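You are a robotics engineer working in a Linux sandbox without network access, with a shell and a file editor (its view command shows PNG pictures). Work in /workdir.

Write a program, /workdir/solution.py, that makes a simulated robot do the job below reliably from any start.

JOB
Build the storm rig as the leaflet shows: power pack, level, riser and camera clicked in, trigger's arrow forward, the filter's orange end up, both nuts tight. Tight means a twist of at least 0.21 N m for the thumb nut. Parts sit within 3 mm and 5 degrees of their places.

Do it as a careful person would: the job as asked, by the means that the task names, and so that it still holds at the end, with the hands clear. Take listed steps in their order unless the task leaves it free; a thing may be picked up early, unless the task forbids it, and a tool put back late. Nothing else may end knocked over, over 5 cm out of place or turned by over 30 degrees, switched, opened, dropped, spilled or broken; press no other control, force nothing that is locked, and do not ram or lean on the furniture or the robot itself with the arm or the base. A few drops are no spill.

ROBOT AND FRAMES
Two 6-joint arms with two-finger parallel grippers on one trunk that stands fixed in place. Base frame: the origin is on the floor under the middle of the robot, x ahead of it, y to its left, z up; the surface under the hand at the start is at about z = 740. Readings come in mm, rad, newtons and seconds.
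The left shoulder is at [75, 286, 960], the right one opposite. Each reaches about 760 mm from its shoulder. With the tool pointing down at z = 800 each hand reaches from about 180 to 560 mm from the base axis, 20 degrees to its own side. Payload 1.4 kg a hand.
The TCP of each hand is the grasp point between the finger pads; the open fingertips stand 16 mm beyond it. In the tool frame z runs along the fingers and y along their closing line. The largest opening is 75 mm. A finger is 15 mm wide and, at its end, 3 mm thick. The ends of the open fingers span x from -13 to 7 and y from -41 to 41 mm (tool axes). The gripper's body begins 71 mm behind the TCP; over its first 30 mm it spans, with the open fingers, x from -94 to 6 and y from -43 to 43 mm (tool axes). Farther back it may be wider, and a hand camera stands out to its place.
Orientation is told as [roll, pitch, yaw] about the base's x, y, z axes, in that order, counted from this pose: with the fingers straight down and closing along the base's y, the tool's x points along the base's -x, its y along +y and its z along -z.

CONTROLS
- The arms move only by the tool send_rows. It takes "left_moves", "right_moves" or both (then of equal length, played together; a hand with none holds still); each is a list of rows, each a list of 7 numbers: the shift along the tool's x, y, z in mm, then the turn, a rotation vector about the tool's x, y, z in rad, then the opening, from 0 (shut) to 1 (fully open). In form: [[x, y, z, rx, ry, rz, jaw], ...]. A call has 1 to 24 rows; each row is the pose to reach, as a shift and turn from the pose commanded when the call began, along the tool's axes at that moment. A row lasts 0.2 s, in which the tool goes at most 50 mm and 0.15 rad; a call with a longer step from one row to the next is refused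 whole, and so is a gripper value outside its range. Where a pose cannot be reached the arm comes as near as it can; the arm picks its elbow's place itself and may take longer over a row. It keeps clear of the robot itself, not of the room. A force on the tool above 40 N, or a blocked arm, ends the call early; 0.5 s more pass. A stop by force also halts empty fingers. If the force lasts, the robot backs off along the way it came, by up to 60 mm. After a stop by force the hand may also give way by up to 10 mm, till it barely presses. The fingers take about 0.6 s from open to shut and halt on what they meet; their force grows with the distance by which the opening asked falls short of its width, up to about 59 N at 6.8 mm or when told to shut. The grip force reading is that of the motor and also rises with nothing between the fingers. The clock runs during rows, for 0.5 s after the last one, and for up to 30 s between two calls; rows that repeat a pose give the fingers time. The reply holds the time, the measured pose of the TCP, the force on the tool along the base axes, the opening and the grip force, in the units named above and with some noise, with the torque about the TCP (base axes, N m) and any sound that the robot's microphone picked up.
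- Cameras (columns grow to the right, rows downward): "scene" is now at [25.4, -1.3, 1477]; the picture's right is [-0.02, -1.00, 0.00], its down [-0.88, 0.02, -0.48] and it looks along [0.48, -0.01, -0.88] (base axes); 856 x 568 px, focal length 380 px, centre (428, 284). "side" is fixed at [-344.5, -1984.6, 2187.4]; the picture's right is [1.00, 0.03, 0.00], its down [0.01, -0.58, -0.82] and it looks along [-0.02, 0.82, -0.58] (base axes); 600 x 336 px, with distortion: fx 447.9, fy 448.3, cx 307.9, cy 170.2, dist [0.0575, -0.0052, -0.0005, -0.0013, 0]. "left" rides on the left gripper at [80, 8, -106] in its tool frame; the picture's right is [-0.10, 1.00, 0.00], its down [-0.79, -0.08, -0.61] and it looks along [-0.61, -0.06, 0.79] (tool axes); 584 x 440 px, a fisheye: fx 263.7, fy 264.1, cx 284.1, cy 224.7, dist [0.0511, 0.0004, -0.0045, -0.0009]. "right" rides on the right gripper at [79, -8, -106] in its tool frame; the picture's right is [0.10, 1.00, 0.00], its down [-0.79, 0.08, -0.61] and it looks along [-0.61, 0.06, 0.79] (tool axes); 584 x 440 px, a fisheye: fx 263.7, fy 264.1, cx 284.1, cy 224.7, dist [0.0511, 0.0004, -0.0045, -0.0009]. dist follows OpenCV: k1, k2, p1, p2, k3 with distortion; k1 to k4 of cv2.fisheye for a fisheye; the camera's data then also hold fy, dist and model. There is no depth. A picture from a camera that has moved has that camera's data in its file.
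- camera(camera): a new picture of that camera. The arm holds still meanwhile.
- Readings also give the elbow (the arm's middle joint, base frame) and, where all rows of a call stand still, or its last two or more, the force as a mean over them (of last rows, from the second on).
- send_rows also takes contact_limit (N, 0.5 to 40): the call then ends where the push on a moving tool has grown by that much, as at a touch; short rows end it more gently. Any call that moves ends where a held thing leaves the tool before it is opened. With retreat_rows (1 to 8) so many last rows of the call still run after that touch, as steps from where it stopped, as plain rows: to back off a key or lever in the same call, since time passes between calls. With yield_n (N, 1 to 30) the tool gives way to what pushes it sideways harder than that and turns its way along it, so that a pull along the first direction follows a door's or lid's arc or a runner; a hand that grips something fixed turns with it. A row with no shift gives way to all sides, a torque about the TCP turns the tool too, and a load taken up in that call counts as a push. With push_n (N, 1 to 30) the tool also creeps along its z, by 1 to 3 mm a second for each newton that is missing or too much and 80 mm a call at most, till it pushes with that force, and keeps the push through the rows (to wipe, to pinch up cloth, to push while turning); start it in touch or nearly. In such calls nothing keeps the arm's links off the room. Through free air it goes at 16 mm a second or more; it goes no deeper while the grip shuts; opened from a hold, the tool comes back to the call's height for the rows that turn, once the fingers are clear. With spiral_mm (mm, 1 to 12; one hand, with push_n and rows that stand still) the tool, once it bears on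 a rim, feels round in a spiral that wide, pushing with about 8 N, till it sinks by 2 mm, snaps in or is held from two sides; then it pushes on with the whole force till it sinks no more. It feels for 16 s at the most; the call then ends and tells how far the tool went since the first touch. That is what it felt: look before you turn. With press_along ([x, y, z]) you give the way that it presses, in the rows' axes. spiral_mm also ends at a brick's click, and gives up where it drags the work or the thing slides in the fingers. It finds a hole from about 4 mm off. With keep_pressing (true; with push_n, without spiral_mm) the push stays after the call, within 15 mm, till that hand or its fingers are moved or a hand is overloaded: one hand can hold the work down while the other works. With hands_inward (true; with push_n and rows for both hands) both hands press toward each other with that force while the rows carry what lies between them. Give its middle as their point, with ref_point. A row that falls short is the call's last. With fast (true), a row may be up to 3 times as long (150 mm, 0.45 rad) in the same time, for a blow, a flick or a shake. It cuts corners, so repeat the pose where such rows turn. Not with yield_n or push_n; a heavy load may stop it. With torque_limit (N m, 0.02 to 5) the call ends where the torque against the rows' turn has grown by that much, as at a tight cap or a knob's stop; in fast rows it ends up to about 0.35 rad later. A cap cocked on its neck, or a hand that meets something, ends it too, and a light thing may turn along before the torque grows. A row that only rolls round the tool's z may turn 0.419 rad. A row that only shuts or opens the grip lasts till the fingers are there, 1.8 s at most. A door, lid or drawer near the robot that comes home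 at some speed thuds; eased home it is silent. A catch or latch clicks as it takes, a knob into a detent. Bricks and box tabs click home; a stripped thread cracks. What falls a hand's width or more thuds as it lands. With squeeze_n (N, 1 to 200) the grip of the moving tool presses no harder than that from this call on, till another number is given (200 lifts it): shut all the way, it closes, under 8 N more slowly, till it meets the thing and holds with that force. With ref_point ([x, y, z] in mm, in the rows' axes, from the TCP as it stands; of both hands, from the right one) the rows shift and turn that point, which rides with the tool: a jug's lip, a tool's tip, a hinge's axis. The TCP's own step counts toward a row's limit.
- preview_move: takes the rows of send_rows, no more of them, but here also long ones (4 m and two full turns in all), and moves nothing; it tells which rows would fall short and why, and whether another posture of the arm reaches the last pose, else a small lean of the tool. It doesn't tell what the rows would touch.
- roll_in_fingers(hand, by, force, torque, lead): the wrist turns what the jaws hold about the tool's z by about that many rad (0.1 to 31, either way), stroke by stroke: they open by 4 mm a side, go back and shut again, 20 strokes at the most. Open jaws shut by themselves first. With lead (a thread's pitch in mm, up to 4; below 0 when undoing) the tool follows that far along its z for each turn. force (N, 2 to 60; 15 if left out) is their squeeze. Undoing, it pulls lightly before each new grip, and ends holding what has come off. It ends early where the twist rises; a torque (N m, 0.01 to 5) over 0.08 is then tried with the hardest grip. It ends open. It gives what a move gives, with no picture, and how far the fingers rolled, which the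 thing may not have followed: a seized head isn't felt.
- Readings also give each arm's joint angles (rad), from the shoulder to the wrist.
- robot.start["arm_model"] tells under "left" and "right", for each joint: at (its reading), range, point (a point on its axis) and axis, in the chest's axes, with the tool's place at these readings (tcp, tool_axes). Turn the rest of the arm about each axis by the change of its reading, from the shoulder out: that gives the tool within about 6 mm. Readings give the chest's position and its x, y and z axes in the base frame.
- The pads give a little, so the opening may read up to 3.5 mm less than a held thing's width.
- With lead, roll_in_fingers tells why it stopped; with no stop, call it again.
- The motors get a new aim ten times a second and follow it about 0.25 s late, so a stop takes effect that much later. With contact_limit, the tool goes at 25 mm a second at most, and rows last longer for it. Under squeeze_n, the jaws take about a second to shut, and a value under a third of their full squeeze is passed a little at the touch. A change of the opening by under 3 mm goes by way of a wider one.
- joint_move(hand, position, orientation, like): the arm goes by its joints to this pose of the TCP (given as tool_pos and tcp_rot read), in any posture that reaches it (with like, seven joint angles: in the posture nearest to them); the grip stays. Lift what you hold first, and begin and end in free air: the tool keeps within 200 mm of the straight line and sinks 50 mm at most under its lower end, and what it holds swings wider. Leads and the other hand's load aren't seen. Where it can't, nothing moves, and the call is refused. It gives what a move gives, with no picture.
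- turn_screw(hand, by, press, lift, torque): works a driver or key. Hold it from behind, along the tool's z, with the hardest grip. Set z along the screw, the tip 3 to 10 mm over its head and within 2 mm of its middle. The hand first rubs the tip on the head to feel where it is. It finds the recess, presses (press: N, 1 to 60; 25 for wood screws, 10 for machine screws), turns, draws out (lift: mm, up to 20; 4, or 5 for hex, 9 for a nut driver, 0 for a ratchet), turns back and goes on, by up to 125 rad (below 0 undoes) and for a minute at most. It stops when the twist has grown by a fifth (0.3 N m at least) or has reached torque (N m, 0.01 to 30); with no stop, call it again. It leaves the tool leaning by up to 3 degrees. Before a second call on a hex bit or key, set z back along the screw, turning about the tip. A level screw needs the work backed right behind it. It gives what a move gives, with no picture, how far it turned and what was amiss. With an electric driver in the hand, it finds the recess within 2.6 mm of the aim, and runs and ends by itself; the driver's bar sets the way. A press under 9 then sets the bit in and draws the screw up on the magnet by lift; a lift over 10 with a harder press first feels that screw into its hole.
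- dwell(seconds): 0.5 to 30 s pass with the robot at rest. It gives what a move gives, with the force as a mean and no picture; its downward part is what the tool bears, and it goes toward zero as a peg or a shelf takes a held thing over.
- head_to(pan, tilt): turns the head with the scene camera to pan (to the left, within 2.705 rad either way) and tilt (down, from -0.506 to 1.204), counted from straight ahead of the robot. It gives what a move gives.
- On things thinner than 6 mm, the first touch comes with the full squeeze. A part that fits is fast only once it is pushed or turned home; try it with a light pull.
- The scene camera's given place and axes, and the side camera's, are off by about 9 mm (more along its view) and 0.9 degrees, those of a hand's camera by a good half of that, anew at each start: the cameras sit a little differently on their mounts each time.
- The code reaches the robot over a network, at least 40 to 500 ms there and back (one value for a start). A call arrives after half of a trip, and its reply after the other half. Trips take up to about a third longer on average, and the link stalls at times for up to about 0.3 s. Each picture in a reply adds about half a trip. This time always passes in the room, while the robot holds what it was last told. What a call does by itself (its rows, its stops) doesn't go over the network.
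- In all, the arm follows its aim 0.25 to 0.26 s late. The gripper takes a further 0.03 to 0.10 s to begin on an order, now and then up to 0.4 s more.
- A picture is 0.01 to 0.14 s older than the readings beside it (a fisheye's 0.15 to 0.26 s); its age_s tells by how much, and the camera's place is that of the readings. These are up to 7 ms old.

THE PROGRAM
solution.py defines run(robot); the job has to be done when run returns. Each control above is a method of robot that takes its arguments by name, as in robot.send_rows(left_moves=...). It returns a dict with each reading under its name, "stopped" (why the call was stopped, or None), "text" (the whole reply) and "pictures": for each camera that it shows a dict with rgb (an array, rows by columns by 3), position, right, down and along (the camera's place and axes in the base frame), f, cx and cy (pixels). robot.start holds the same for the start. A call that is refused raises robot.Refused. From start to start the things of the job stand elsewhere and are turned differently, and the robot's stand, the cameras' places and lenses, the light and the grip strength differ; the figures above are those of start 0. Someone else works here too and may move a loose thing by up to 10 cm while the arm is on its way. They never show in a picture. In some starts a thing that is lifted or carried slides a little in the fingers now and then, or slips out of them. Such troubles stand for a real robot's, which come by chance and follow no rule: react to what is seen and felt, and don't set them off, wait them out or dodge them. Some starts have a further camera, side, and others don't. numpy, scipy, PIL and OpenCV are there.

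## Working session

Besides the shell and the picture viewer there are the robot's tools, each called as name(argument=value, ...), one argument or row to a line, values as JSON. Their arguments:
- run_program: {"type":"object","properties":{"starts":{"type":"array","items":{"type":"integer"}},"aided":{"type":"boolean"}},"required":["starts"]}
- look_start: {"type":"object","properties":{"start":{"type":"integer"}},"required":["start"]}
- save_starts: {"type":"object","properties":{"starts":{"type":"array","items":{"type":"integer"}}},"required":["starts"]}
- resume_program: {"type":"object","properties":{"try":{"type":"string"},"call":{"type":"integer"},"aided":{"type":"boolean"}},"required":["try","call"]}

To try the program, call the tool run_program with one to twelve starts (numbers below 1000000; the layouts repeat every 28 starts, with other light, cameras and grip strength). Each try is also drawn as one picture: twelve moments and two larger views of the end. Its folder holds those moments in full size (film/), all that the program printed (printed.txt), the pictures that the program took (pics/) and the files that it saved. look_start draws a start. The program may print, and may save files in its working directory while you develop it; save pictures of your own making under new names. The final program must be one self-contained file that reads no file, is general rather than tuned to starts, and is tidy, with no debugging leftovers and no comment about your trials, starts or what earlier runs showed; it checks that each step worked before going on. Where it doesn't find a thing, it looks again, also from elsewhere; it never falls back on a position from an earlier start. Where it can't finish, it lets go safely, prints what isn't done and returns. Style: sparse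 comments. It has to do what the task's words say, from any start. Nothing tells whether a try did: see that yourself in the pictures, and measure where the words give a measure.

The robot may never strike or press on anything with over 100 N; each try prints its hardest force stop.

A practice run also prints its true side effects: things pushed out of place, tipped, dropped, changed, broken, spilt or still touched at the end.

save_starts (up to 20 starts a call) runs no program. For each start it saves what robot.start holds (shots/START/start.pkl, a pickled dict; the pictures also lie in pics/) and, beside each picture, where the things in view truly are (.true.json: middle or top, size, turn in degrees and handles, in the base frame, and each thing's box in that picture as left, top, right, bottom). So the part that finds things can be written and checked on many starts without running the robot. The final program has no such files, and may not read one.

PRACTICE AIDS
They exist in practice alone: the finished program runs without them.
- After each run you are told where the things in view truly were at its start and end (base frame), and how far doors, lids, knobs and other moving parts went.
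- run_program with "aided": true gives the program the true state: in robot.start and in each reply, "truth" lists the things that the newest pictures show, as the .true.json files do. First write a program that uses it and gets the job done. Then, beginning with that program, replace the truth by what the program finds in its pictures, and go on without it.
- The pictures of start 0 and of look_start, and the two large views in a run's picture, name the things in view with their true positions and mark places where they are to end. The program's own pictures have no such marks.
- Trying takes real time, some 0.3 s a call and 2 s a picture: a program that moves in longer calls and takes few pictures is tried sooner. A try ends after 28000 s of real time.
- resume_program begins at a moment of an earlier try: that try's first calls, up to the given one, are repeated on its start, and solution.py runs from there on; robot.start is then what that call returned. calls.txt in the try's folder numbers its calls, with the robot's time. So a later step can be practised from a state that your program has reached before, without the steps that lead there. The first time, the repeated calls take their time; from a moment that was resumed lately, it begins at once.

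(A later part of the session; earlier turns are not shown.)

```bash
cd /workdir && ls runs/039_start171 runs/039_start171/film; grep -n "" runs/039_start171/calls.txt | sed -n '226,235p;280,290p' | cut -c1-160; sed -n '/^def roomy/,/^def /p' src/g_plan.py
```

```text
runs/039_start171:
calls.pkl
calls.txt
film
film.png
pics
printed.txt
solution.py

runs/039_start171/film:
00_0s.png
01_53s.png
02_84s.png
03_140s.png
04_196s.png
05_270s.png
06_331s.png
07_462s.png
08_622s.png
09_743s.png
10_762s.png
11_766s.png
226:226 565.5 s send_rows
227:227 567.0 s send_rows
228:228 569.1 s send_rows
229:229 571.1 s send_rows
230:230 573.3 s send_rows
231:231 575.5 s send_rows
232:232 577.9 s send_rows
233:233 579.7 s send_rows
234:234 581.6 s send_rows
235:235 586.2 s send_rows
280:280 729.9 s send_rows
281:281 731.1 s send_rows
282:282 733.1 s send_rows
283:283 735.3 s send_rows
284:284 738.1 s send_rows
285:285 740.3 s send_rows
286:286 742.8 s send_rows
287:287 745.0 s send_rows
288:288 746.9 s send_rows
289:289 748.7 s send_rows
290:290 754.5 s send_rows
def roomy(arm, tools, opening, layout):
    """Which of many tool poses the arm can take, and what their lack of room costs."""
    q, balls = arm.kin.joints(tools), hand_balls(opening)
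    lowest = (tools[:, 2, :3] @ balls[:, :3].T - balls[:, 3]).min(1) + tools[:, 2, 3]
    index = np.flatnonzero((joint_room(q) > 0.06) & (lowest > TABLE + 2))[:1500]
    things, table, own = clearance(arm, q[index], opening, layout)
    cost = 3 * np.clip(1 - things / 20, 0, 1) ** 2 + 2 * np.clip(1 - joint_room(q[index]) / 0.35, 0, 1) ** 2
    free = np.min([things, table, own], 0) > 2
    return index[free], cost[free]


def pinches(kind, grip, slack=1.5):
```

View /workdir/runs/039_start171/film.png

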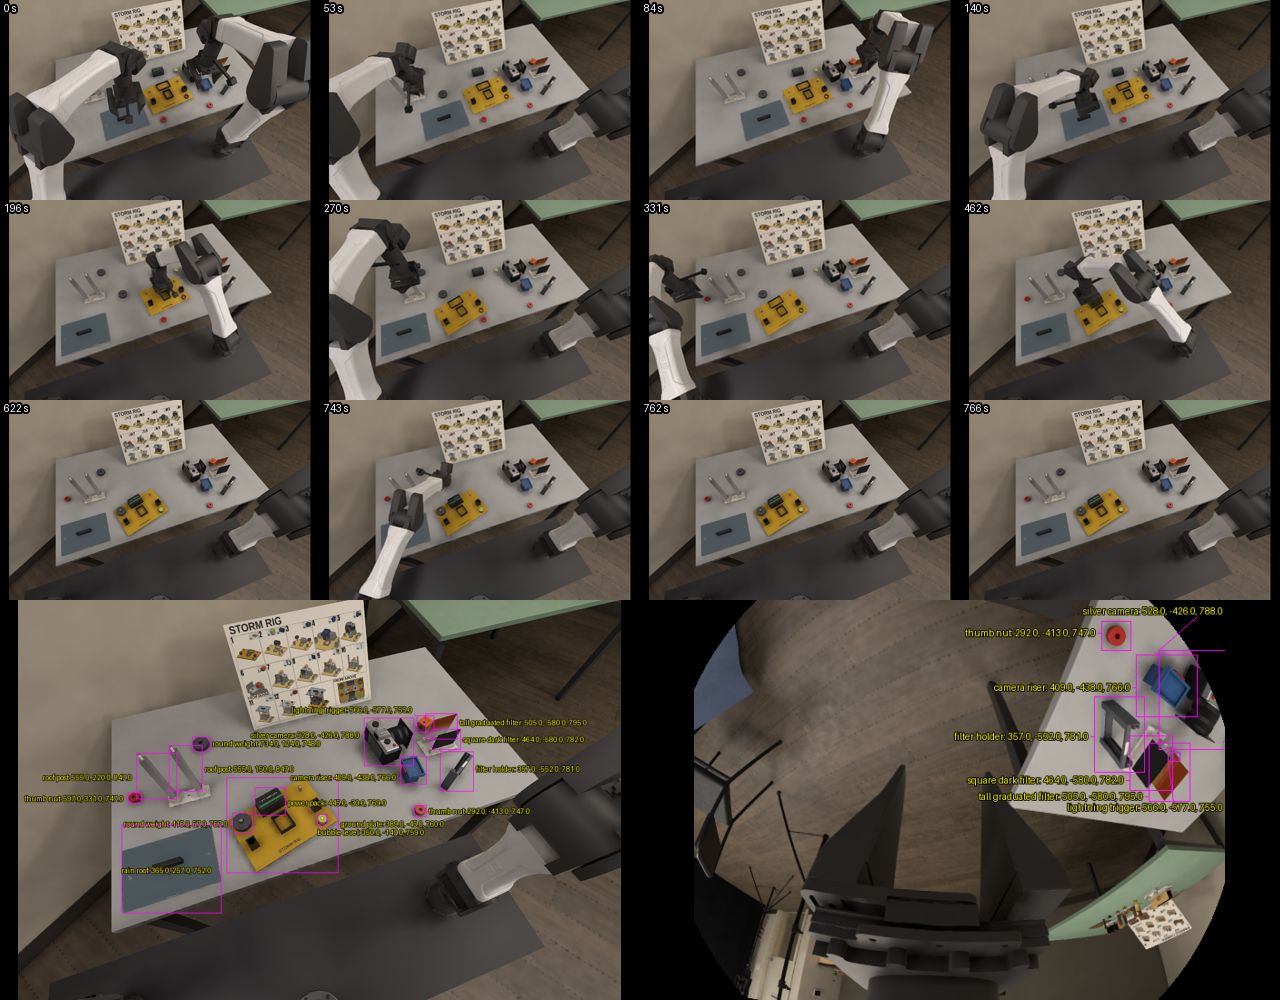

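```bash
cd /workdir && ls && wc -l src/*.py
```

```text
dev.py
kin.py
mk.py
mkres.py
mv0.py
pics
rec.py
runs
shots
show.py
solution.py
src
src_026
src_029
src_034
src_035
src_036
src_037
src_039
start0
tmp
vis.py
   120 src/a_geo.py
   201 src/b_shape.py
   168 src/c_parts.py
   306 src/d_view.py
   120 src/e_arm.py
   142 src/f_belief.py
   580 src/g_plan.py
   433 src/h_eyes.py
   159 src/i_hands.py
   475 src/j_skills.py
   427 src/k_job.py
  3131 total
```

```bash
cd /workdir && cat src/i_hands.py
```

```text
# ---------------------------------------------------------------- moving

PARKED = np.array([-1.5, -0.1, 1.8, 1.3, 1.57, 0])
ROW_MM, ROW_RAD, ROWS = 44.0, 0.13, 24


def paced(start, poses, limits):
    """Picks rows from closely spaced poses, so that the hand starts and stops gently and keeps to the limits."""
    shift, turn = gap(np.vstack([start[None], poses[:-1]]), poses)
    steps = np.maximum(shift, turn * ROW_MM / ROW_RAD)
    gone = np.cumsum(steps)
    limits = np.minimum(limits, np.sqrt(36 + 18 * np.minimum(gone, gone[-1] - gone)))
    rows, spent = [], 0.0
    for i, cost in enumerate(steps / limits):
        if spent + cost > 1 and i:
            rows.append(poses[i - 1])
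            spent = 0.0
        spent += cost
    return np.array(rows + [poses[-1]])


class Hands(Eyes):
    def other(self, arm):
        return self.arms[arm is self.arms[0]]

    def layout(self, base=None):
        """The things that no hand holds, with their doubt against `base` or the plate, and where lost ones may be."""
        free = [t for t in self.present() if not any(t.rides_on(arm) for arm in self.arms)]
        lurking = {Ghost(t.shape, (t, i)): (T, 3) for t in self.things if t.astray for i, T in enumerate(t.haunts[:2])}
        return {t: (t.T, min(t.doubt(base or self.plate), 20)) for t in free} | lurking

    def obstacles(self, arm, base=None):
        other = self.other(arm)
        load = {other.held: (other.held.T, 3)} if other.held else {}
        return self.layout(base) | body(other, other.q, other.opening) | load

    def command(self, name, **arguments):
        try:
            return self.take(getattr(self.robot, name)(**arguments))
        except self.robot.Refused as refusal:
            raise Setback(f'a move was refused: {refusal}')

    def play(self, arm, rows, **options):
        """Sends rows: poses in the tool's axes."""
        arm.aim = arm.aim @ rows[-1]
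        rows = [[*row.tolist(), float(arm.jaw / FULL_OPENING)] for row in untwist(np.asarray(rows))]
        reply = self.command('send_rows', **{arm.name + '_moves': rows}, **options)
        if arm.held and not arm.holds():
            part, arm.held, arm.jaw = arm.held, None, FULL_OPENING
            part.lose(fallen=True)
            part.not_at.clear()
            arm.bear(0)
            raise Setback(f'the {part.kind.name} slipped out of the fingers')
        return reply

    def follow(self, arm, q, limits=ROW_MM, **options):
        """Runs along closely spaced joint readings. Gives the reply of a call that was stopped, else None."""
        poses = paced(arm.told(arm.q), arm.told(q), limits)
        poses = np.vstack([poses, poses[[-1, -1]]])
        for part in np.array_split(poses, -(-len(poses) // (ROWS - 2))):
            rows = inv(arm.told(arm.q)) @ part
            first = untwist(rows[0])
            extra = int(max(norm(first[:3]) / (ROW_MM + 3), norm(first[3:]) / (ROW_RAD + 0.01)))
            reply = self.play(arm, [*line(np.eye(4), rows[0], extra + 1)[:-1], *rows], **options)
            if reply['stopped']:
                return reply
            shift, turn = gap(arm.told(arm.q), part[-1])
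            if shift > 25 or turn > 0.15:
                raise Setback(f'the {arm.name} arm fell short of its way')
        return None

    def straight(self, arm, T, speed=ROW_MM, **options):
        shift, turn = gap(arm.T, T)
        q = arm.kin.joints(line(arm.T, T, int(max(shift, 300 * turn)) + 1))
        if joint_room(q[-1]) < -0.01:
            raise Setback(f'the {arm.name} arm cannot reach there')
        return self.follow(arm, q, speed, **options)

    def reach(self, arm, T, within=0.6, speed=ROW_MM, **options):
        """Goes straight to T and takes up what the soft joints leave, unless something bears the hand."""
        for _ in range(3):
            shift, turn = gap(arm.T, T)
            if max(shift, 120 * turn) < within:
                break
            if self.straight(arm, T, speed, **options) and gap(arm.T, T)[0] > 3:
                raise Setback(f'the {arm.name} hand met something on its way')
            if arm.borne:
                break

    def travel(self, arm, q):
        """Goes to joint readings: an empty hand high over anything that may have been moved, a load low."""
        if joint_room(q) < -0.03:
            raise NoWay(f'the {arm.name} arm cannot reach there')
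        things = self.layout()
        load = apply(inv(arm.T) @ arm.held.T, arm.held.shape.skin) if arm.held else ()
        for floor in [TABLE + 6] if arm.held else [TABLE + 95, TABLE]:
            found = route(arm, q, max(arm.opening, arm.jaw), self.obstacles(arm), load, floor,
                          lambda X: fall_risk(X, things, self.table), self.rng)
            if found:
                if self.follow(arm, found[0], np.clip(1.1 * found[1], 10, ROW_MM)):
                    raise Setback(f'the {arm.name} arm was stopped on its way')
                return
        raise NoWay(f'there is no free way for the {arm.name} arm')

    def park(self, arm):
        if np.abs(arm.q - PARKED).max() > 0.1:
            self.travel(arm, PARKED)

    def go(self, arm, T):
        if not self.other(arm).held:
            self.park(self.other(arm))
        self.travel(arm, arm.kin.joints(T))

    def set_jaw(self, arm, opening, **options):
        arm.jaw = opening
        return self.play(arm, [np.eye(4)], **options)

    def swing_clear(self):
        """Lifts both hands over anything that may stand on the table and swings them aside."""
        for arm in self.arms:
            high = np.clip(arm.q - (0, 0.22, 0, 0, 0, 0), *(LIMITS + (0.05, -0.05)).T)
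            q = np.vstack([joint_line(arm, arm.q, high, 4.0)[1:], joint_line(arm, high, PARKED, 4.0)[1:]])
            if self.follow(arm, q):
                raise Setback(f'the {arm.name} arm met something on its way')

    def viewpoints(self, arm, point, near, far, layout, count=160):
        """Joint readings at which the hand's camera has a free view of a point."""
        heading = np.arctan2(point[1] + 300 * arm.side, point[0] - 60)
        yaw, tilt, across, up, distance = self.rng.uniform([-1.1, -0.15, -0.4, 0.15, near],
                                                           [1.1, 0.75, 0.4, 0.5, far], (count, 5)).T
        cameras = spin(2, heading + yaw) @ spin(1, -tilt) @ TOOL_DOWN @ arm.camera.local
        rays = (cameras[:, :3, :3] @ unit(np.c_[across, -up, np.ones(count)])[..., None])[..., 0]
        cameras[:, :3, 3] = point - distance[:, None] * rays
        q = arm.kin.joints(cameras @ inv(arm.camera.local))
        sight = point + np.linspace(0.12, 0.8, 30)[:, None] * (cameras[:, None, :3, 3] - point)
        screens = {t: (T, 0) for t, (T, _) in layout.items() if t in self.present() and t is not self.other(arm).held}
        hidden = (distances(screens | {Ghost(SHELF, 0): (np.eye(4), 12)}, sight, 0) < 5).any(1)
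        things, table, own = clearance(arm, q, FULL_OPENING, layout)
        free = (joint_room(q) > 0.15) & (things > 22) & (table > 45) & (own > 10)
        return q[free & ~hidden] if (free & ~hidden).any() else q[free]

    def visit(self, arms, point, span=(200, 300), eyes=(), face=0 * EZ):
        """Looks at a point with a hand's camera, from the side `face`, away from `eyes`. None if no arm can."""
        def cost(option):
            arm, q = option
            side = unit(apply(arm.kin.frames(q)[3], arm.camera.local[:3, 3]) - point)
            return norm(q - arm.q) + 12 * max((side @ unit(eye - point) for eye in eyes), default=0) - 24 * side @ face
        most = 30 if eyes else 6
        options = [(arm, q) for arm in arms for q in self.viewpoints(arm, point, *span, self.layout())[:most]]
        for arm, q in sorted(options, key=cost)[:3]:
            try:
                self.park(self.other(arm))
                self.travel(arm, q)
            except NoWay:
                continue
            return self.look(arm)[0]
        return None
```

```bash
cd /workdir && cat src/j_skills.py
```

```text
# ---------------------------------------------------------------- handling parts

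Seat = namedtuple('Seat', 'base at entry drop')
GRIP_SPREAD = np.array([1.0, 0.3, 1.0, 0.01, 0.015, 0.01])
CREEP_SPREAD = np.array([0.3, 0.05, 0.3, 0.002, 0.005, 0.002])
SLIDE_SPREAD = np.array([3, 0.3, 3, 0.01, 0.08, 0.02])
SEAT_SPREAD = np.array([0.4, 0.4, 0.4, 0.006, 0.006, 0.012])
PITCH, THREAD, TIGHT = 1.25, 7.0, 0.29


def short_of(seat, part):
    return (inv(seat.base.T @ seat.at) @ part.T)[:3, 3] @ unit(seat.entry)


def aside_of(seat, part):
    return norm(np.cross((inv(seat.base.T @ seat.at) @ part.T)[:3, 3], unit(seat.entry)))


def mouth_of(seat, part):
    """How far short of its seat a part has surely entered. The roof may hang halfway, on one stud."""
    return 5.0 if part.kind is ROOF else 0.9 * norm(seat.entry) - 3


def lies_in(seat, part):
    return (short_of(seat, part) < mouth_of(seat, part) and aside_of(seat, part) < 4
            and gap(seat.base.T @ seat.at @ part.kind.twins, part.T)[1].min() < 0.2)


class Skills(Hands):
    def see_held(self, view, arm, slid):
        """Follows the part in the hand; with `slid` it is also looked for farther down and turned in the fingers."""
        part = arm.held
        self.belief.loosen(arm.grasp.slot, CREEP_SPREAD)
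        if slid:
            match, (M, spread) = self.match(view, part), self.expected(view, part)
            downs = unit(np.array([EZ, -EZ @ arm.T[:3, :3] * (1, 0, 1)]))
            moves = np.vstack([*(pose(length * downs) for length in (0, 4, 8, 12, 16)),
                               pose(8 * EZ) @ spin(1, np.array([-0.24, -0.12, 0.12, 0.24])) @ pose(-8 * EZ)])[1:]
            merits = [self.fit(match, inv(view.camera.T) @ arm.T @ move @ inv(arm.T) @ part.T, BETWEEN_VIEWS / 2).merit
                      for move in moves]
            if max(merits) > max(merits[0], self.fit(match, M, spread).merit - 0.1) + 0.18:
                arm.grasp.local = moves[np.argmax(merits)] @ arm.grasp.local
                self.belief.loosen(arm.grasp.slot, SLIDE_SPREAD)
                self.note('slid', untwist(moves[np.argmax(merits)]), np.round(merits, 2).tolist())
        if self.track(view, part, least=0.3) is False and slid:
            self.belief.loosen(arm.grasp.slot, SLIDE_SPREAD)
            self.track(view, part)

    def watch(self, arm, base=None, slid=False):
        """Looks at the part in the hand and at what it is to meet. A pinched filter shows only edge-on."""
        before = base and base.T
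        view, _ = self.look(arm, *filter(None, [base]))
        if not (arm.held.kind in FILTERS and arm.grip.width < 5):
            self.see_held(view, arm, slid)
        if base and (base not in self.present() or norm(base.T[:3, 3] - before[:3, 3]) > 15):
            raise Setback(f'the {base.kind.name} does not stand as expected')

    def witness(self, arm, base):
        """The other hand's camera checks how the part is held: from the side, or the roof and the rig from above."""
        other, point, wide = self.other(arm), self.middle(arm.held), arm.held.kind is ROOF
        point, span = (point - 70 * EZ, (270, 400)) if wide else (point, (170, 280))
        options = self.viewpoints(other, point, *span, self.obstacles(other), 500)
        sights = unit(apply(other.kin.frames(options)[3], other.camera.local[:3, 3]) - point)
        merits = np.abs(sights @ arm.T[:3, 1]) - 6 * wide * np.abs(sights[:, 2] - 0.7)
        for q in options[np.argsort(-merits)[:3]]:
            try:
                self.travel(other, q)
            except NoWay:
                continue
            view = self.look(other, base)[0]
            self.see_fingers(view, arm)
            before = arm.grasp.local  # dev
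            self.belief.loosen(arm.grasp.slot, SLIDE_SPREAD)
            self.see_held(view, arm, True)
            self.note('witness', untwist(inv(before) @ arm.grasp.local) * np.r_[1, 1, 1, 57, 57, 57])
            return self.park(other)

    def tool_for(self, arm, T):
        """The tool's pose that brings the held part to T."""
        return T @ inv(arm.held.T) @ arm.T

    def best_twin(self, costs, arm, grip, kind, T, layout):
        for margin in (1, 0):
            found = costs(arm, grip, kind, T, layout, margin)
            if np.isfinite(found.min()):
                return kind.twins[found.argmin()]
        raise Setback(f'there is no room for the hand at the {kind.name}')

    def actual_grip(self, arm):
        return replace(arm.grip, T=inv(arm.held.T) @ arm.T)

    def held_twin(self, costs, arm, T, base=None):
        return self.best_twin(costs, arm, self.actual_grip(arm), arm.held.kind, T, self.layout(base))

    def close_in(self, arm, thing, hold):
        """Brings the open fingers round a thing. `hold` is the tool's pose in the thing's frame."""
        def check():
            seen = self.look(arm, thing)[1][thing]
            if thing.kind.round:
                thing.local = thing.local @ spin(2, yaw_of(inv(thing.T) @ before))
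            unseen = seen is False and not (self.other(arm).held or thing.shows_poorly())
            if unseen or max(gap(before, thing.T) / np.array([18, 0.25])) > 1:
                raise Setback(f'the {thing.kind.name} does not stand as expected')
            q = arm.kin.joints(backed(thing.T @ hold, np.array([0, 15, 30])))
            if clearance(arm, q, arm.jaw, without(self.obstacles(arm, thing), thing))[0].min() < -5:
                raise Setback(f'something stands in the way to the {thing.kind.name}')
        before = thing.T
        self.go(arm, backed(thing.T @ hold, BACK_OFF))
        check()
        self.reach(arm, backed(thing.T @ hold, BACK_OFF - 5), 8)
        self.reach(arm, backed(thing.T @ hold, 26), 3, 10)
        check()
        if gap(arm.T, backed(thing.T @ hold, 26))[0] > 4:
            self.reach(arm, backed(thing.T @ hold, 26), 3, 10)
        if arm.grip.width == FULL_OPENING:
            return self.straddle(arm, thing, thing.T @ hold)
        if self.straight(arm, thing.T @ hold, 6, contact_limit=14):
            self.straight(arm, backed(arm.T, 5), 6)
        self.reach(arm, thing.T @ hold, 1.3, 6, contact_limit=14)

    def straddle(self, arm, part, T, roll=0.08):
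        """One fingertip pushes a flat filter along; the other is then rolled down past its far edge."""
        def rolled(angles):
            return tip @ twist(np.multiply.outer(angles, np.r_[0, 0, 0, np.cross(EY, down)])) @ inv(tip)
        tip, down = pose((0, FULL_OPENING / 2, FINGER[0, 0])), -EZ @ T[:3, :3]
        self.reach(arm, raised(T @ pose(5 * EY) @ rolled(roll), 3), 1.2, 4)
        self.straight(arm, raised(arm.T, -10), 2, contact_limit=3)
        self.press(arm, -EZ, 2, 4)
        self.note('tip down', apply(arm.T, [[0, 37.5, 16], [0, -37.5, 16]]))
        along = -T[:3, 1] @ arm.T[:3, :3]
        self.play(arm, line(np.eye(4), pose(20 * along), 12), push_n=2, press_along=down.tolist())
        self.note('pushed', apply(arm.T, [[0, 37.5, 16], [0, -37.5, 16]]))
        share = np.linspace(0.1, 1, 10)
        self.play(arm, pose(np.outer(share, 3 * along)) @ rolled(-roll * share), push_n=10, press_along=down.tolist())
        self.note('rolled', apply(arm.T, [[0, 37.5, 16], [0, -37.5, 16]]))
        part.local = pose(T[:3, 1] * ((arm.T - T)[:3, 3] @ T[:3, 1])) @ part.local

    def toward(self, arm, T):
        """Goes straight toward T, as far as the arm reaches."""
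        path = line(arm.T, T, int(gap(arm.T, T)[0]))
        path = path[np.cumprod(joint_room(arm.kin.joints(path)) > 0) > 0]
        if len(path):
            self.straight(arm, path[-1], 14)

    def back_off(self, arm, distance=BACK_OFF):
        self.toward(arm, backed(arm.T, distance))

    def let_go(self, arm, play=4.0, distance=BACK_OFF):
        arm.held = None
        self.set_jaw(arm, open_for(arm.grip, play))
        arm.bear(0)
        self.back_off(arm, distance)

    def take_hold(self, part, way, hold=None):
        arm, grip, kind = way.arm, way.grip, part.kind
        if hold is None:
            layout = without(self.layout(part), part)
            hold = self.best_twin(pick_costs, arm, grip.closing(), kind, part.T, layout) @ grip.T
        arm.jaw, arm.grip, closing = open_for(grip), grip, replace(grip, T=hold).closing().T
        self.close_in(arm, part, closing)
        offset = untwist(inv(arm.T) @ part.T @ closing) * (1, 0, 1, 0, 1, 0)
        self.set_jaw(arm, 0)
        if not arm.holds():
            self.let_go(arm, 9)
            raise Setback(f'the fingers did not get hold of the {kind.name}')
        arm.held, arm.aim, arm.failures = part, arm.told(arm.q), 0
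        arm.sure = grip.fine and isinstance(part.parent, (Thing, type(None))) and not part.fallen
        arm.grasp.reset(arm, twist(offset), GRIP_SPREAD * (1 if arm.sure else (2, 2, 2, 4, 3, 4)))
        part.reset(arm.grasp, inv(grip.T), np.zeros(6))
        arm.bear(kind.mass)

    def pick(self, part, way):
        kind, seated = part.kind, part.rides_on(self.plate)
        self.take_hold(part, way)
        part.haunts, sunk = [part.T], max(TABLE - apply(part.T, part.shape.skin)[:, 2].min(), 0)
        lift = part.T[:3, :3] @ seat_offsets(kind)[2] if seated else lift_offsets(kind)[-1] + sunk * EZ
        self.reach(way.arm, pose(lift) @ way.arm.T, 4, 8)
        if kind in RACKED:
            self.toward(way.arm, raised(way.arm.T, 18))

    def put_down(self, arm, spot):
        part = arm.held
        spot = spot @ self.held_twin(pick_costs, arm, spot)
        self.go(arm, self.tool_for(arm, raised(spot, 22)))
        self.watch(arm, slid=True)
        layout = self.layout(part)
        things, table, _ = clearance(arm, arm.kin.joints(self.tool_for(arm, spot))[None], arm.opening, layout)
        if flat_distances(layout, apply(spot, part.shape.skin)).min() < -2 or things[0] < -6 or table[0] < -4:
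            raise Setback(f'there is no room to set the {part.kind.name} down')
        self.reach(arm, self.tool_for(arm, raised(spot, 5)), 2, 8, contact_limit=16)
        if self.straight(arm, self.tool_for(arm, raised(spot, -5)), 3, contact_limit=5) and (part.T - spot)[2, 3] > 3:
            self.press(arm, -EZ, 4)
        part.fallen = lean_of(spot) > 0.05
        if part.fallen:
            part.reset(None, spot, ADRIFT)
        else:
            part.reset(None, levelled(part.T), on_table(3, 0.04))
        part.setbacks.clear()
        self.let_go(arm, 8)
        if self.look(arm, part)[1][part] is False:
            part.lose(fallen=True)
            raise Setback(f'the {part.kind.name} did not stay as it was set down')

    def pass_on(self, plan):
        """One hand takes a part over from the other."""
        giver = plan.give.arm
        self.go(giver, self.tool_for(giver, plan.T))
        self.watch(giver, slid=True)
        self.take_hold(giver.held, plan.take, plan.hold)
        self.let_go(giver, 9)

    def slide_plate(self, way, goal):
        """The plate is too heavy to carry: the hand takes half of its weight and slides it. The arm is springy."""
        arm, plate = way.arm, self.plate
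        self.take_hold(plate, way)
        try:
            stopped = self.straight(arm, raised(arm.T, 8), 6)
            for _ in range(36):
                here, strain = levelled(plate.T), inv(arm.aim) @ arm.told(arm.q)
                steps = max(gap(here, goal) / np.array([18, 0.09]))
                if stopped or steps < 0.25 or norm(strain[:3, 3]) > 85:
                    break
                stopped = self.straight(arm, slide(here, goal, int(steps) + 2)[1] @ inv(here) @ arm.T, 10)
            self.note('strain', untwist(strain) * np.r_[1, 1, 1, 57, 57, 57], _)
            if not stopped:
                self.play(arm, line(np.eye(4), inv(arm.aim) @ arm.told(arm.q), 12))
        finally:
            plate.reset(None, levelled(plate.T), on_table(5, 0.05))
            plate.known, plate.fallen = True, False
            self.let_go(arm, 8)
        self.look(arm, plate)

    def drag(self, part, way, shift):
        """Draws a part over the table with shut fingertips."""
        arm, before = way.arm, part.T
        arm.jaw = 0
        self.go(arm, raised(part.T @ way.grip.T, 25))
        for height in (12, 5):
            unseen = self.look(arm, part)[1][part] is False and not part.shows_poorly()
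            moved = self.middle(part) - apply(before, part.shape.middle)
            if unseen or norm(moved) > 18:
                raise Setback(f'the {part.kind.name} does not stand as expected')
            self.reach(arm, pose(moved + height * EZ) @ before @ way.grip.T, 1.0, 6)
        self.straight(arm, raised(arm.T, -12), 3, contact_limit=4)
        self.press(arm, -EZ, 8)
        start = arm.T
        for share in np.linspace(0, 1, int(norm(shift) / 25) + 2)[1:]:
            self.straight(arm, pose(share * shift + (arm.T - start)[2, 3] * EZ) @ start, 6, push_n=8,
                          press_along=(-EZ @ arm.T[:3, :3]).tolist())
        spread = adjoint(inv(pose(R=part.T[:3, :3]))) * on_table(10, 0.2)
        part.reset(None, pose((arm.T - start)[:3, 3] * (1, 1, 0)) @ part.T, spread)
        self.reach(arm, raised(arm.T, 25), 5, 10)
        if not self.look(arm, part)[1][part] and part.fallen:
            raise Setback(f'the {part.kind.name} has not moved as expected')

    # -- fitting

    def press(self, arm, direction, force, rows=6, **options):
        along = direction @ arm.T[:3, :3]
        return self.play(arm, [np.eye(4)] * rows, push_n=force, press_along=along.tolist(), **options)

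    def slide_in(self, arm, seat):
        """Leads the held part sideways into its seat, rocking it. Force would wedge it or tip the rig."""
        inward = -seat.base.T[:3, :3] @ unit(seat.entry)
        along, across, up = np.array([inward, np.cross(inward, EZ), EZ]) @ arm.T[:3, :3]
        share, lead, stalls = np.linspace(0.1, 1, 10)[:, None], 0.0, 0
        wave = np.sin(2 * PI * share)
        while stalls < 3 and (short := short_of(seat, arm.held)) > -0.5:
            step = min(short + 7, 11) - lead
            feel = 1.2 * stalls * (wave * across + np.sin(4 * PI * share) * up)
            self.play(arm, twist(np.c_[share * step * along + feel, 0.045 * (short < 15) * wave * across]))
            gone = short - short_of(seat, arm.held)
            lead, stalls = lead + step - gone, stalls + (gone < 1.5)
            self.note('led', short - gone, lead)
        self.play(arm, line(np.eye(4), pose(-0.7 * lead * along), 4))

    def press_home(self, arm, part, clicks):
        """Presses on a part's top with shut fingertips; it then lies flat in its seat."""
        def over(height):
            return backed(pose(apply(part.T, part.kind.top) + height * EZ, turn), FINGER[0, 0])
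        turn = arm.T[:3, :3]
        self.set_jaw(arm, 0)
        self.reach(arm, over(20), 3, 12)
        self.look(arm, part)
        self.reach(arm, over(8), 1.5, 8)
        self.straight(arm, over(-4), 3, contact_limit=5)
        for force in (12, 18, 24) if clicks else (8,):
            if not self.clicked():
                self.press(arm, -EZ, force, 8)
        self.reach(arm, over(30), 6, 10)

    def stir(self, arm, seat):
        """Circles the held roof on its studs. The posts lean along for some millimetres before anything slides."""
        share = np.linspace(0, 1, ROWS + 1)[1:, None]
        loop = np.minimum(1, 8 * np.minimum(share, 1 - share)) * np.c_[np.sin(10 * share), np.cos(10 * share)]
        for radius in (5, 8, 11, 14):
            if short_of(seat, arm.held) < mouth_of(seat, arm.held):
                return
            axes = seat.base.T[:3, :3].T @ arm.told(arm.q)[:3, :3]
            centre = -0.7 * (inv(seat.base.T @ seat.at) @ arm.held.T)[:2, 3] * np.minimum(1, 8 * share)
            self.play(arm, pose((centre + radius * loop) @ axes[:2]), push_n=3, press_along=(-axes[2]).tolist())
            self.note('wiggle', (inv(seat.base.T @ seat.at) @ arm.held.T)[:3, 3], radius)

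    def lower_in(self, arm, seat, T):
        """Lowers the held part into its seat, feeling for it if need be. Gives how far short it first touched."""
        down, part = -seat.base.T[:3, 2], arm.held
        self.straight(arm, T, 3, contact_limit=6)
        touch = short_of(seat, part)
        self.note('lowered', (inv(seat.base.T @ seat.at) @ part.T)[:3, 3])
        if part.kind is ROOF:
            self.stir(arm, seat)
        elif touch > max(mouth_of(seat, part), seat.drop + 3):
            self.press(arm, down, 10 if part.kind.clicks else 8, spiral_mm=3)
            self.note('spiral', (inv(seat.base.T @ seat.at) @ part.T)[:3, 3])
        if not (seat.drop or self.clicked() or short_of(seat, part) > mouth_of(seat, part)):
            self.press(arm, down, 12 if part.kind.clicks else 6, 8)
        return touch

    def engage(self, arm, seat, twin, aside, unsure):
        """One try at working the held part into its seat, aimed `aside` of the middle."""
        kind, (base, at, entry, drop) = arm.held.kind, seat
        depth, out = norm(entry), unit(entry)

        def tool(distance, up=0.0):
            return self.tool_for(arm, base.T @ at @ pose(distance * out + up * EZ + aside) @ twin)
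        self.go(arm, tool(depth + HOVER, 10))
        self.catch = None
        self.watch(arm, base, slid=True)
        if unsure:
            self.witness(arm, base)
        # That a long part has slid hardly shows.
        spare = 3.5 * (kind in RACKED)
        for height, within, speed in ((6, 1.5, 8), (3, 0.9, 4)):
            self.reach(arm, tool(depth + height + spare), within, speed, contact_limit=16)
            if arm.borne and out[2]:
                return arm.regard_slid(short_of(seat, arm.held) - depth)
            self.watch(arm, base)
        self.note('aimed', (inv(base.T @ at) @ arm.held.T)[:3, 3])
        self.reach(arm, tool(depth + 2.5 + spare), 0.9, 4)
        touch = self.lower_in(arm, seat, tool(drop - 2)) if out[2] else self.slide_in(arm, seat)
        self.watch(arm, base)
        self.note('seen', (inv(base.T @ at) @ arm.held.T)[:3, 3])
        if short_of(seat, arm.held) > depth + 1 and out[2]:
            arm.regard_slid(touch - depth)

    def insert(self, arm, seat):
        """Brings the held part into a seat, which lies at `at` in the frame of `base`, and leaves it there."""
        part, (base, at, entry, drop) = arm.held, seat
        twin, out = self.held_twin(seat_costs, arm, base.T @ at, base), unit(entry)
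        part.haunts[1:] = [base.T @ at @ pose(share * entry) @ twin for share in (0, 0.5, 1)]
        for attempt in range(4):
            doubts = attempt + arm.failures + (part.kind in RACKED) * (2 - arm.sure) + 2 * (part.kind is ROOF)
            self.engage(arm, seat, twin, np.cross(out, self.rng.normal(size=3)) * 0.5 * (attempt > 1), doubts > 1)
            short, enough = short_of(seat, part), max(drop + 4, mouth_of(seat, part) * (attempt > 0))
            if self.clicked() or short < enough and aside_of(seat, part) < 8:
                self.set_seated(part, seat)
                self.let_go(arm, distance=NUT_BACK_OFF if part.kind is NUT else BACK_OFF)
                return self.finish(arm, part, seat, short > drop + 3)
            self.reach(arm, pose((norm(entry) + HOVER - short) * base.T[:3, :3] @ out) @ arm.T, 4, 8)
        raise Setback(f'the {part.kind.name} did not go home')

    def set_seated(self, part, seat):
        out, short = unit(seat.entry), short_of(seat, part) * (part.kind is NUT)
        twin = min(part.kind.twins, key=lambda twin: gap(seat.base.T @ seat.at @ twin, part.T)[1])
        part.reset(seat.base, seat.at @ pose(short * out) @ twin, SEAT_SPREAD + 1.5 * np.r_[out, 0, 0, 0])
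        part.fallen = False

    def favoured(self, view, part):
        return bool(self.match(view, part).favour(inv(view.camera.T) @ part.T) > -0.3)

    def confirm(self, arm, part, seen):
        """Looks from other sides for a part that hasn't shown in its seat. A filter shows best from the front."""
        eyes, face, verdicts = [arm.camera.T[:3, 3]], -self.plate.T[:3, 1] * (part.kind in FILTERS), [seen]
        for _ in range(3):
            view = self.visit(self.arms, self.middle(part), (170, 260), eyes, face)
            if view:
                eyes.append(view.camera.T[:3, 3])
                verdicts.append(self.track(view, part) and self.favoured(view, part))
                self.note('confirm', verdicts[-1], self.match(view, part).favour(inv(view.camera.T) @ part.T))
                if verdicts[-1]:
                    return
        if False in verdicts:
            part.lose(fallen=True)
            raise Setback(f'the {part.kind.name} is not in its seat')

    def finish(self, arm, part, seat, doubtful):
        """Checks a part that has been left in its seat, and presses it home if need be."""
        kind, seen = part.kind, self.look(arm, part)[1][part]
        self.note('left', (inv(seat.base.T @ seat.at) @ part.T)[:3, 3], self.catch, seen)
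        high = not self.clicked() if kind.clicks else doubtful or seen is False or short_of(seat, part) > 2
        if high and kind.top and seat.entry[2]:
            with contextlib.suppress(Setback):
                self.press_home(arm, part, kind.clicks)
            seen = self.look(arm, part)[1][part]
            self.note('pressed home', (inv(seat.base.T @ seat.at) @ part.T)[:3, 3], self.catch, seen)
        if kind.clicks and self.clicked():
            return
        if not seen:
            self.confirm(arm, part, seen)
        if kind.clicks or kind is not NUT and short_of(seat, part) > (1.8 if kind is TRIGGER else 3):
            if kind is ROOF:
                part.question()
            raise Setback(f'the {kind.name} is not home')

    # -- screwing

    def twist_on(self, arm, rows):
        return float(np.dot(self.play(arm, rows)[arm.name + '_ft_torque'], -arm.T[:3, 2]))

    def stroke_range(self, arm, nut, seat, grip):
        """The longest run of turns about a nut, clockwise, that the hand has room for."""
        yaws = np.arange(0, -4 * PI, -0.035)
        tools = pose(apply(seat.base.T @ seat.at, THREAD * EZ)) @ spin(2, yaws) @ grip.T
        free = set(roomy(arm, tools, open_for(grip, 5), without(self.layout(nut), nut))[0])
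        runs = [list(run) for fits, run in itertools.groupby(range(len(yaws)), free.__contains__) if fits]
        return yaws[max(runs, key=len, default=[])]

    def snug(self, arm, tools, friction):
        """Turns on in small steps while the twist grows. True once the nut is tight."""
        twists = []
        for before, T in itertools.pairwise(arm.told(arm.kin.joints(tools))):
            twists.append(self.twist_on(arm, [inv(before) @ T] * 2) - friction)
            if len(twists) > 2 and np.mean(twists[-3:]) > TIGHT:
                self.note('snug', np.round(twists, 2).tolist())
                return True
            if len(twists) > 11 and np.mean(twists[-3:]) < 0.06:
                break
        self.note('not snug', np.round(twists, 2).tolist())
        return False

    def screw(self, nut, seat):
        """Runs a nut down its stud stroke by stroke, and tightens it."""
        def tools(turns):
            return pose(nut.T[:3, 3]) @ spin(2, turns) @ grip.T

        def place():
            return np.abs(wrap(yaws - yaw_of(arm.T @ inv(grip.T)))).argmin()
        grip, frictions = usable_grips(NUT)[0], []
        ranges = {arm: self.stroke_range(arm, nut, seat, grip) for arm in self.arms}
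        arm, yaws = max(ranges.items(), key=lambda item: len(item[1]))
        if len(yaws) < 25:
            raise Setback('there is no room to turn the nut')
        arm.grip, arm.jaw = grip, open_for(grip, 5)
        above = raised(tools(yaws), NUT_BACK_OFF - 8)
        self.go(arm, above[np.minimum(joint_room(arm.kin.joints(above)), 0.15).argmax()])
        self.look(arm, nut)
        self.reach(arm, tools(yaws[place()]), 2, 6, contact_limit=10)
        for _ in range(int(3 * THREAD / PITCH * 2 * PI / np.ptp(yaws))):
            self.follow(arm, arm.kin.joints(tools(yaws[place()::-1])))
            self.look(arm, nut)
            self.reach(arm, tools(yaws[0]), 1.2, 6)
            self.set_jaw(arm, 0)
            if not arm.holds():
                self.let_go(arm, 5, NUT_BACK_OFF)
                self.confirm(arm, nut, None)
                raise Setback('the fingers did not get hold of the nut')
            helix = raised(tools(yaws), (yaws - yaws[0]) * PITCH / (2 * PI) - 0.5)
            tight = False
            if self.follow(arm, arm.kin.joints(helix), torque_limit=0.12):
                tight = self.snug(arm, helix[place():], np.median(frictions or 0.08))
            else:
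                frictions.append(self.twist_on(arm, [np.eye(4)]))
            nut.local = raised(nut.local, (yaws[place()] - yaws[0]) * PITCH / (2 * PI))
            self.belief.loosen(nut.slot, [0.3, 0.3, 0.4, 0, 0, 0])
            self.note('stroke', np.ptp(yaws), (inv(seat.at) @ nut.local)[:3, 3], np.round(frictions[-1:], 2).tolist())
            self.set_jaw(arm, open_for(grip, 5))
            if tight:
                self.back_off(arm, NUT_BACK_OFF)
                self.look(arm, nut)
                if (inv(seat.at) @ nut.local)[2, 3] > 3:
                    raise Setback('the nut binds before it bears on the roof')
                return
        raise Setback('the nut does not get tight')
```

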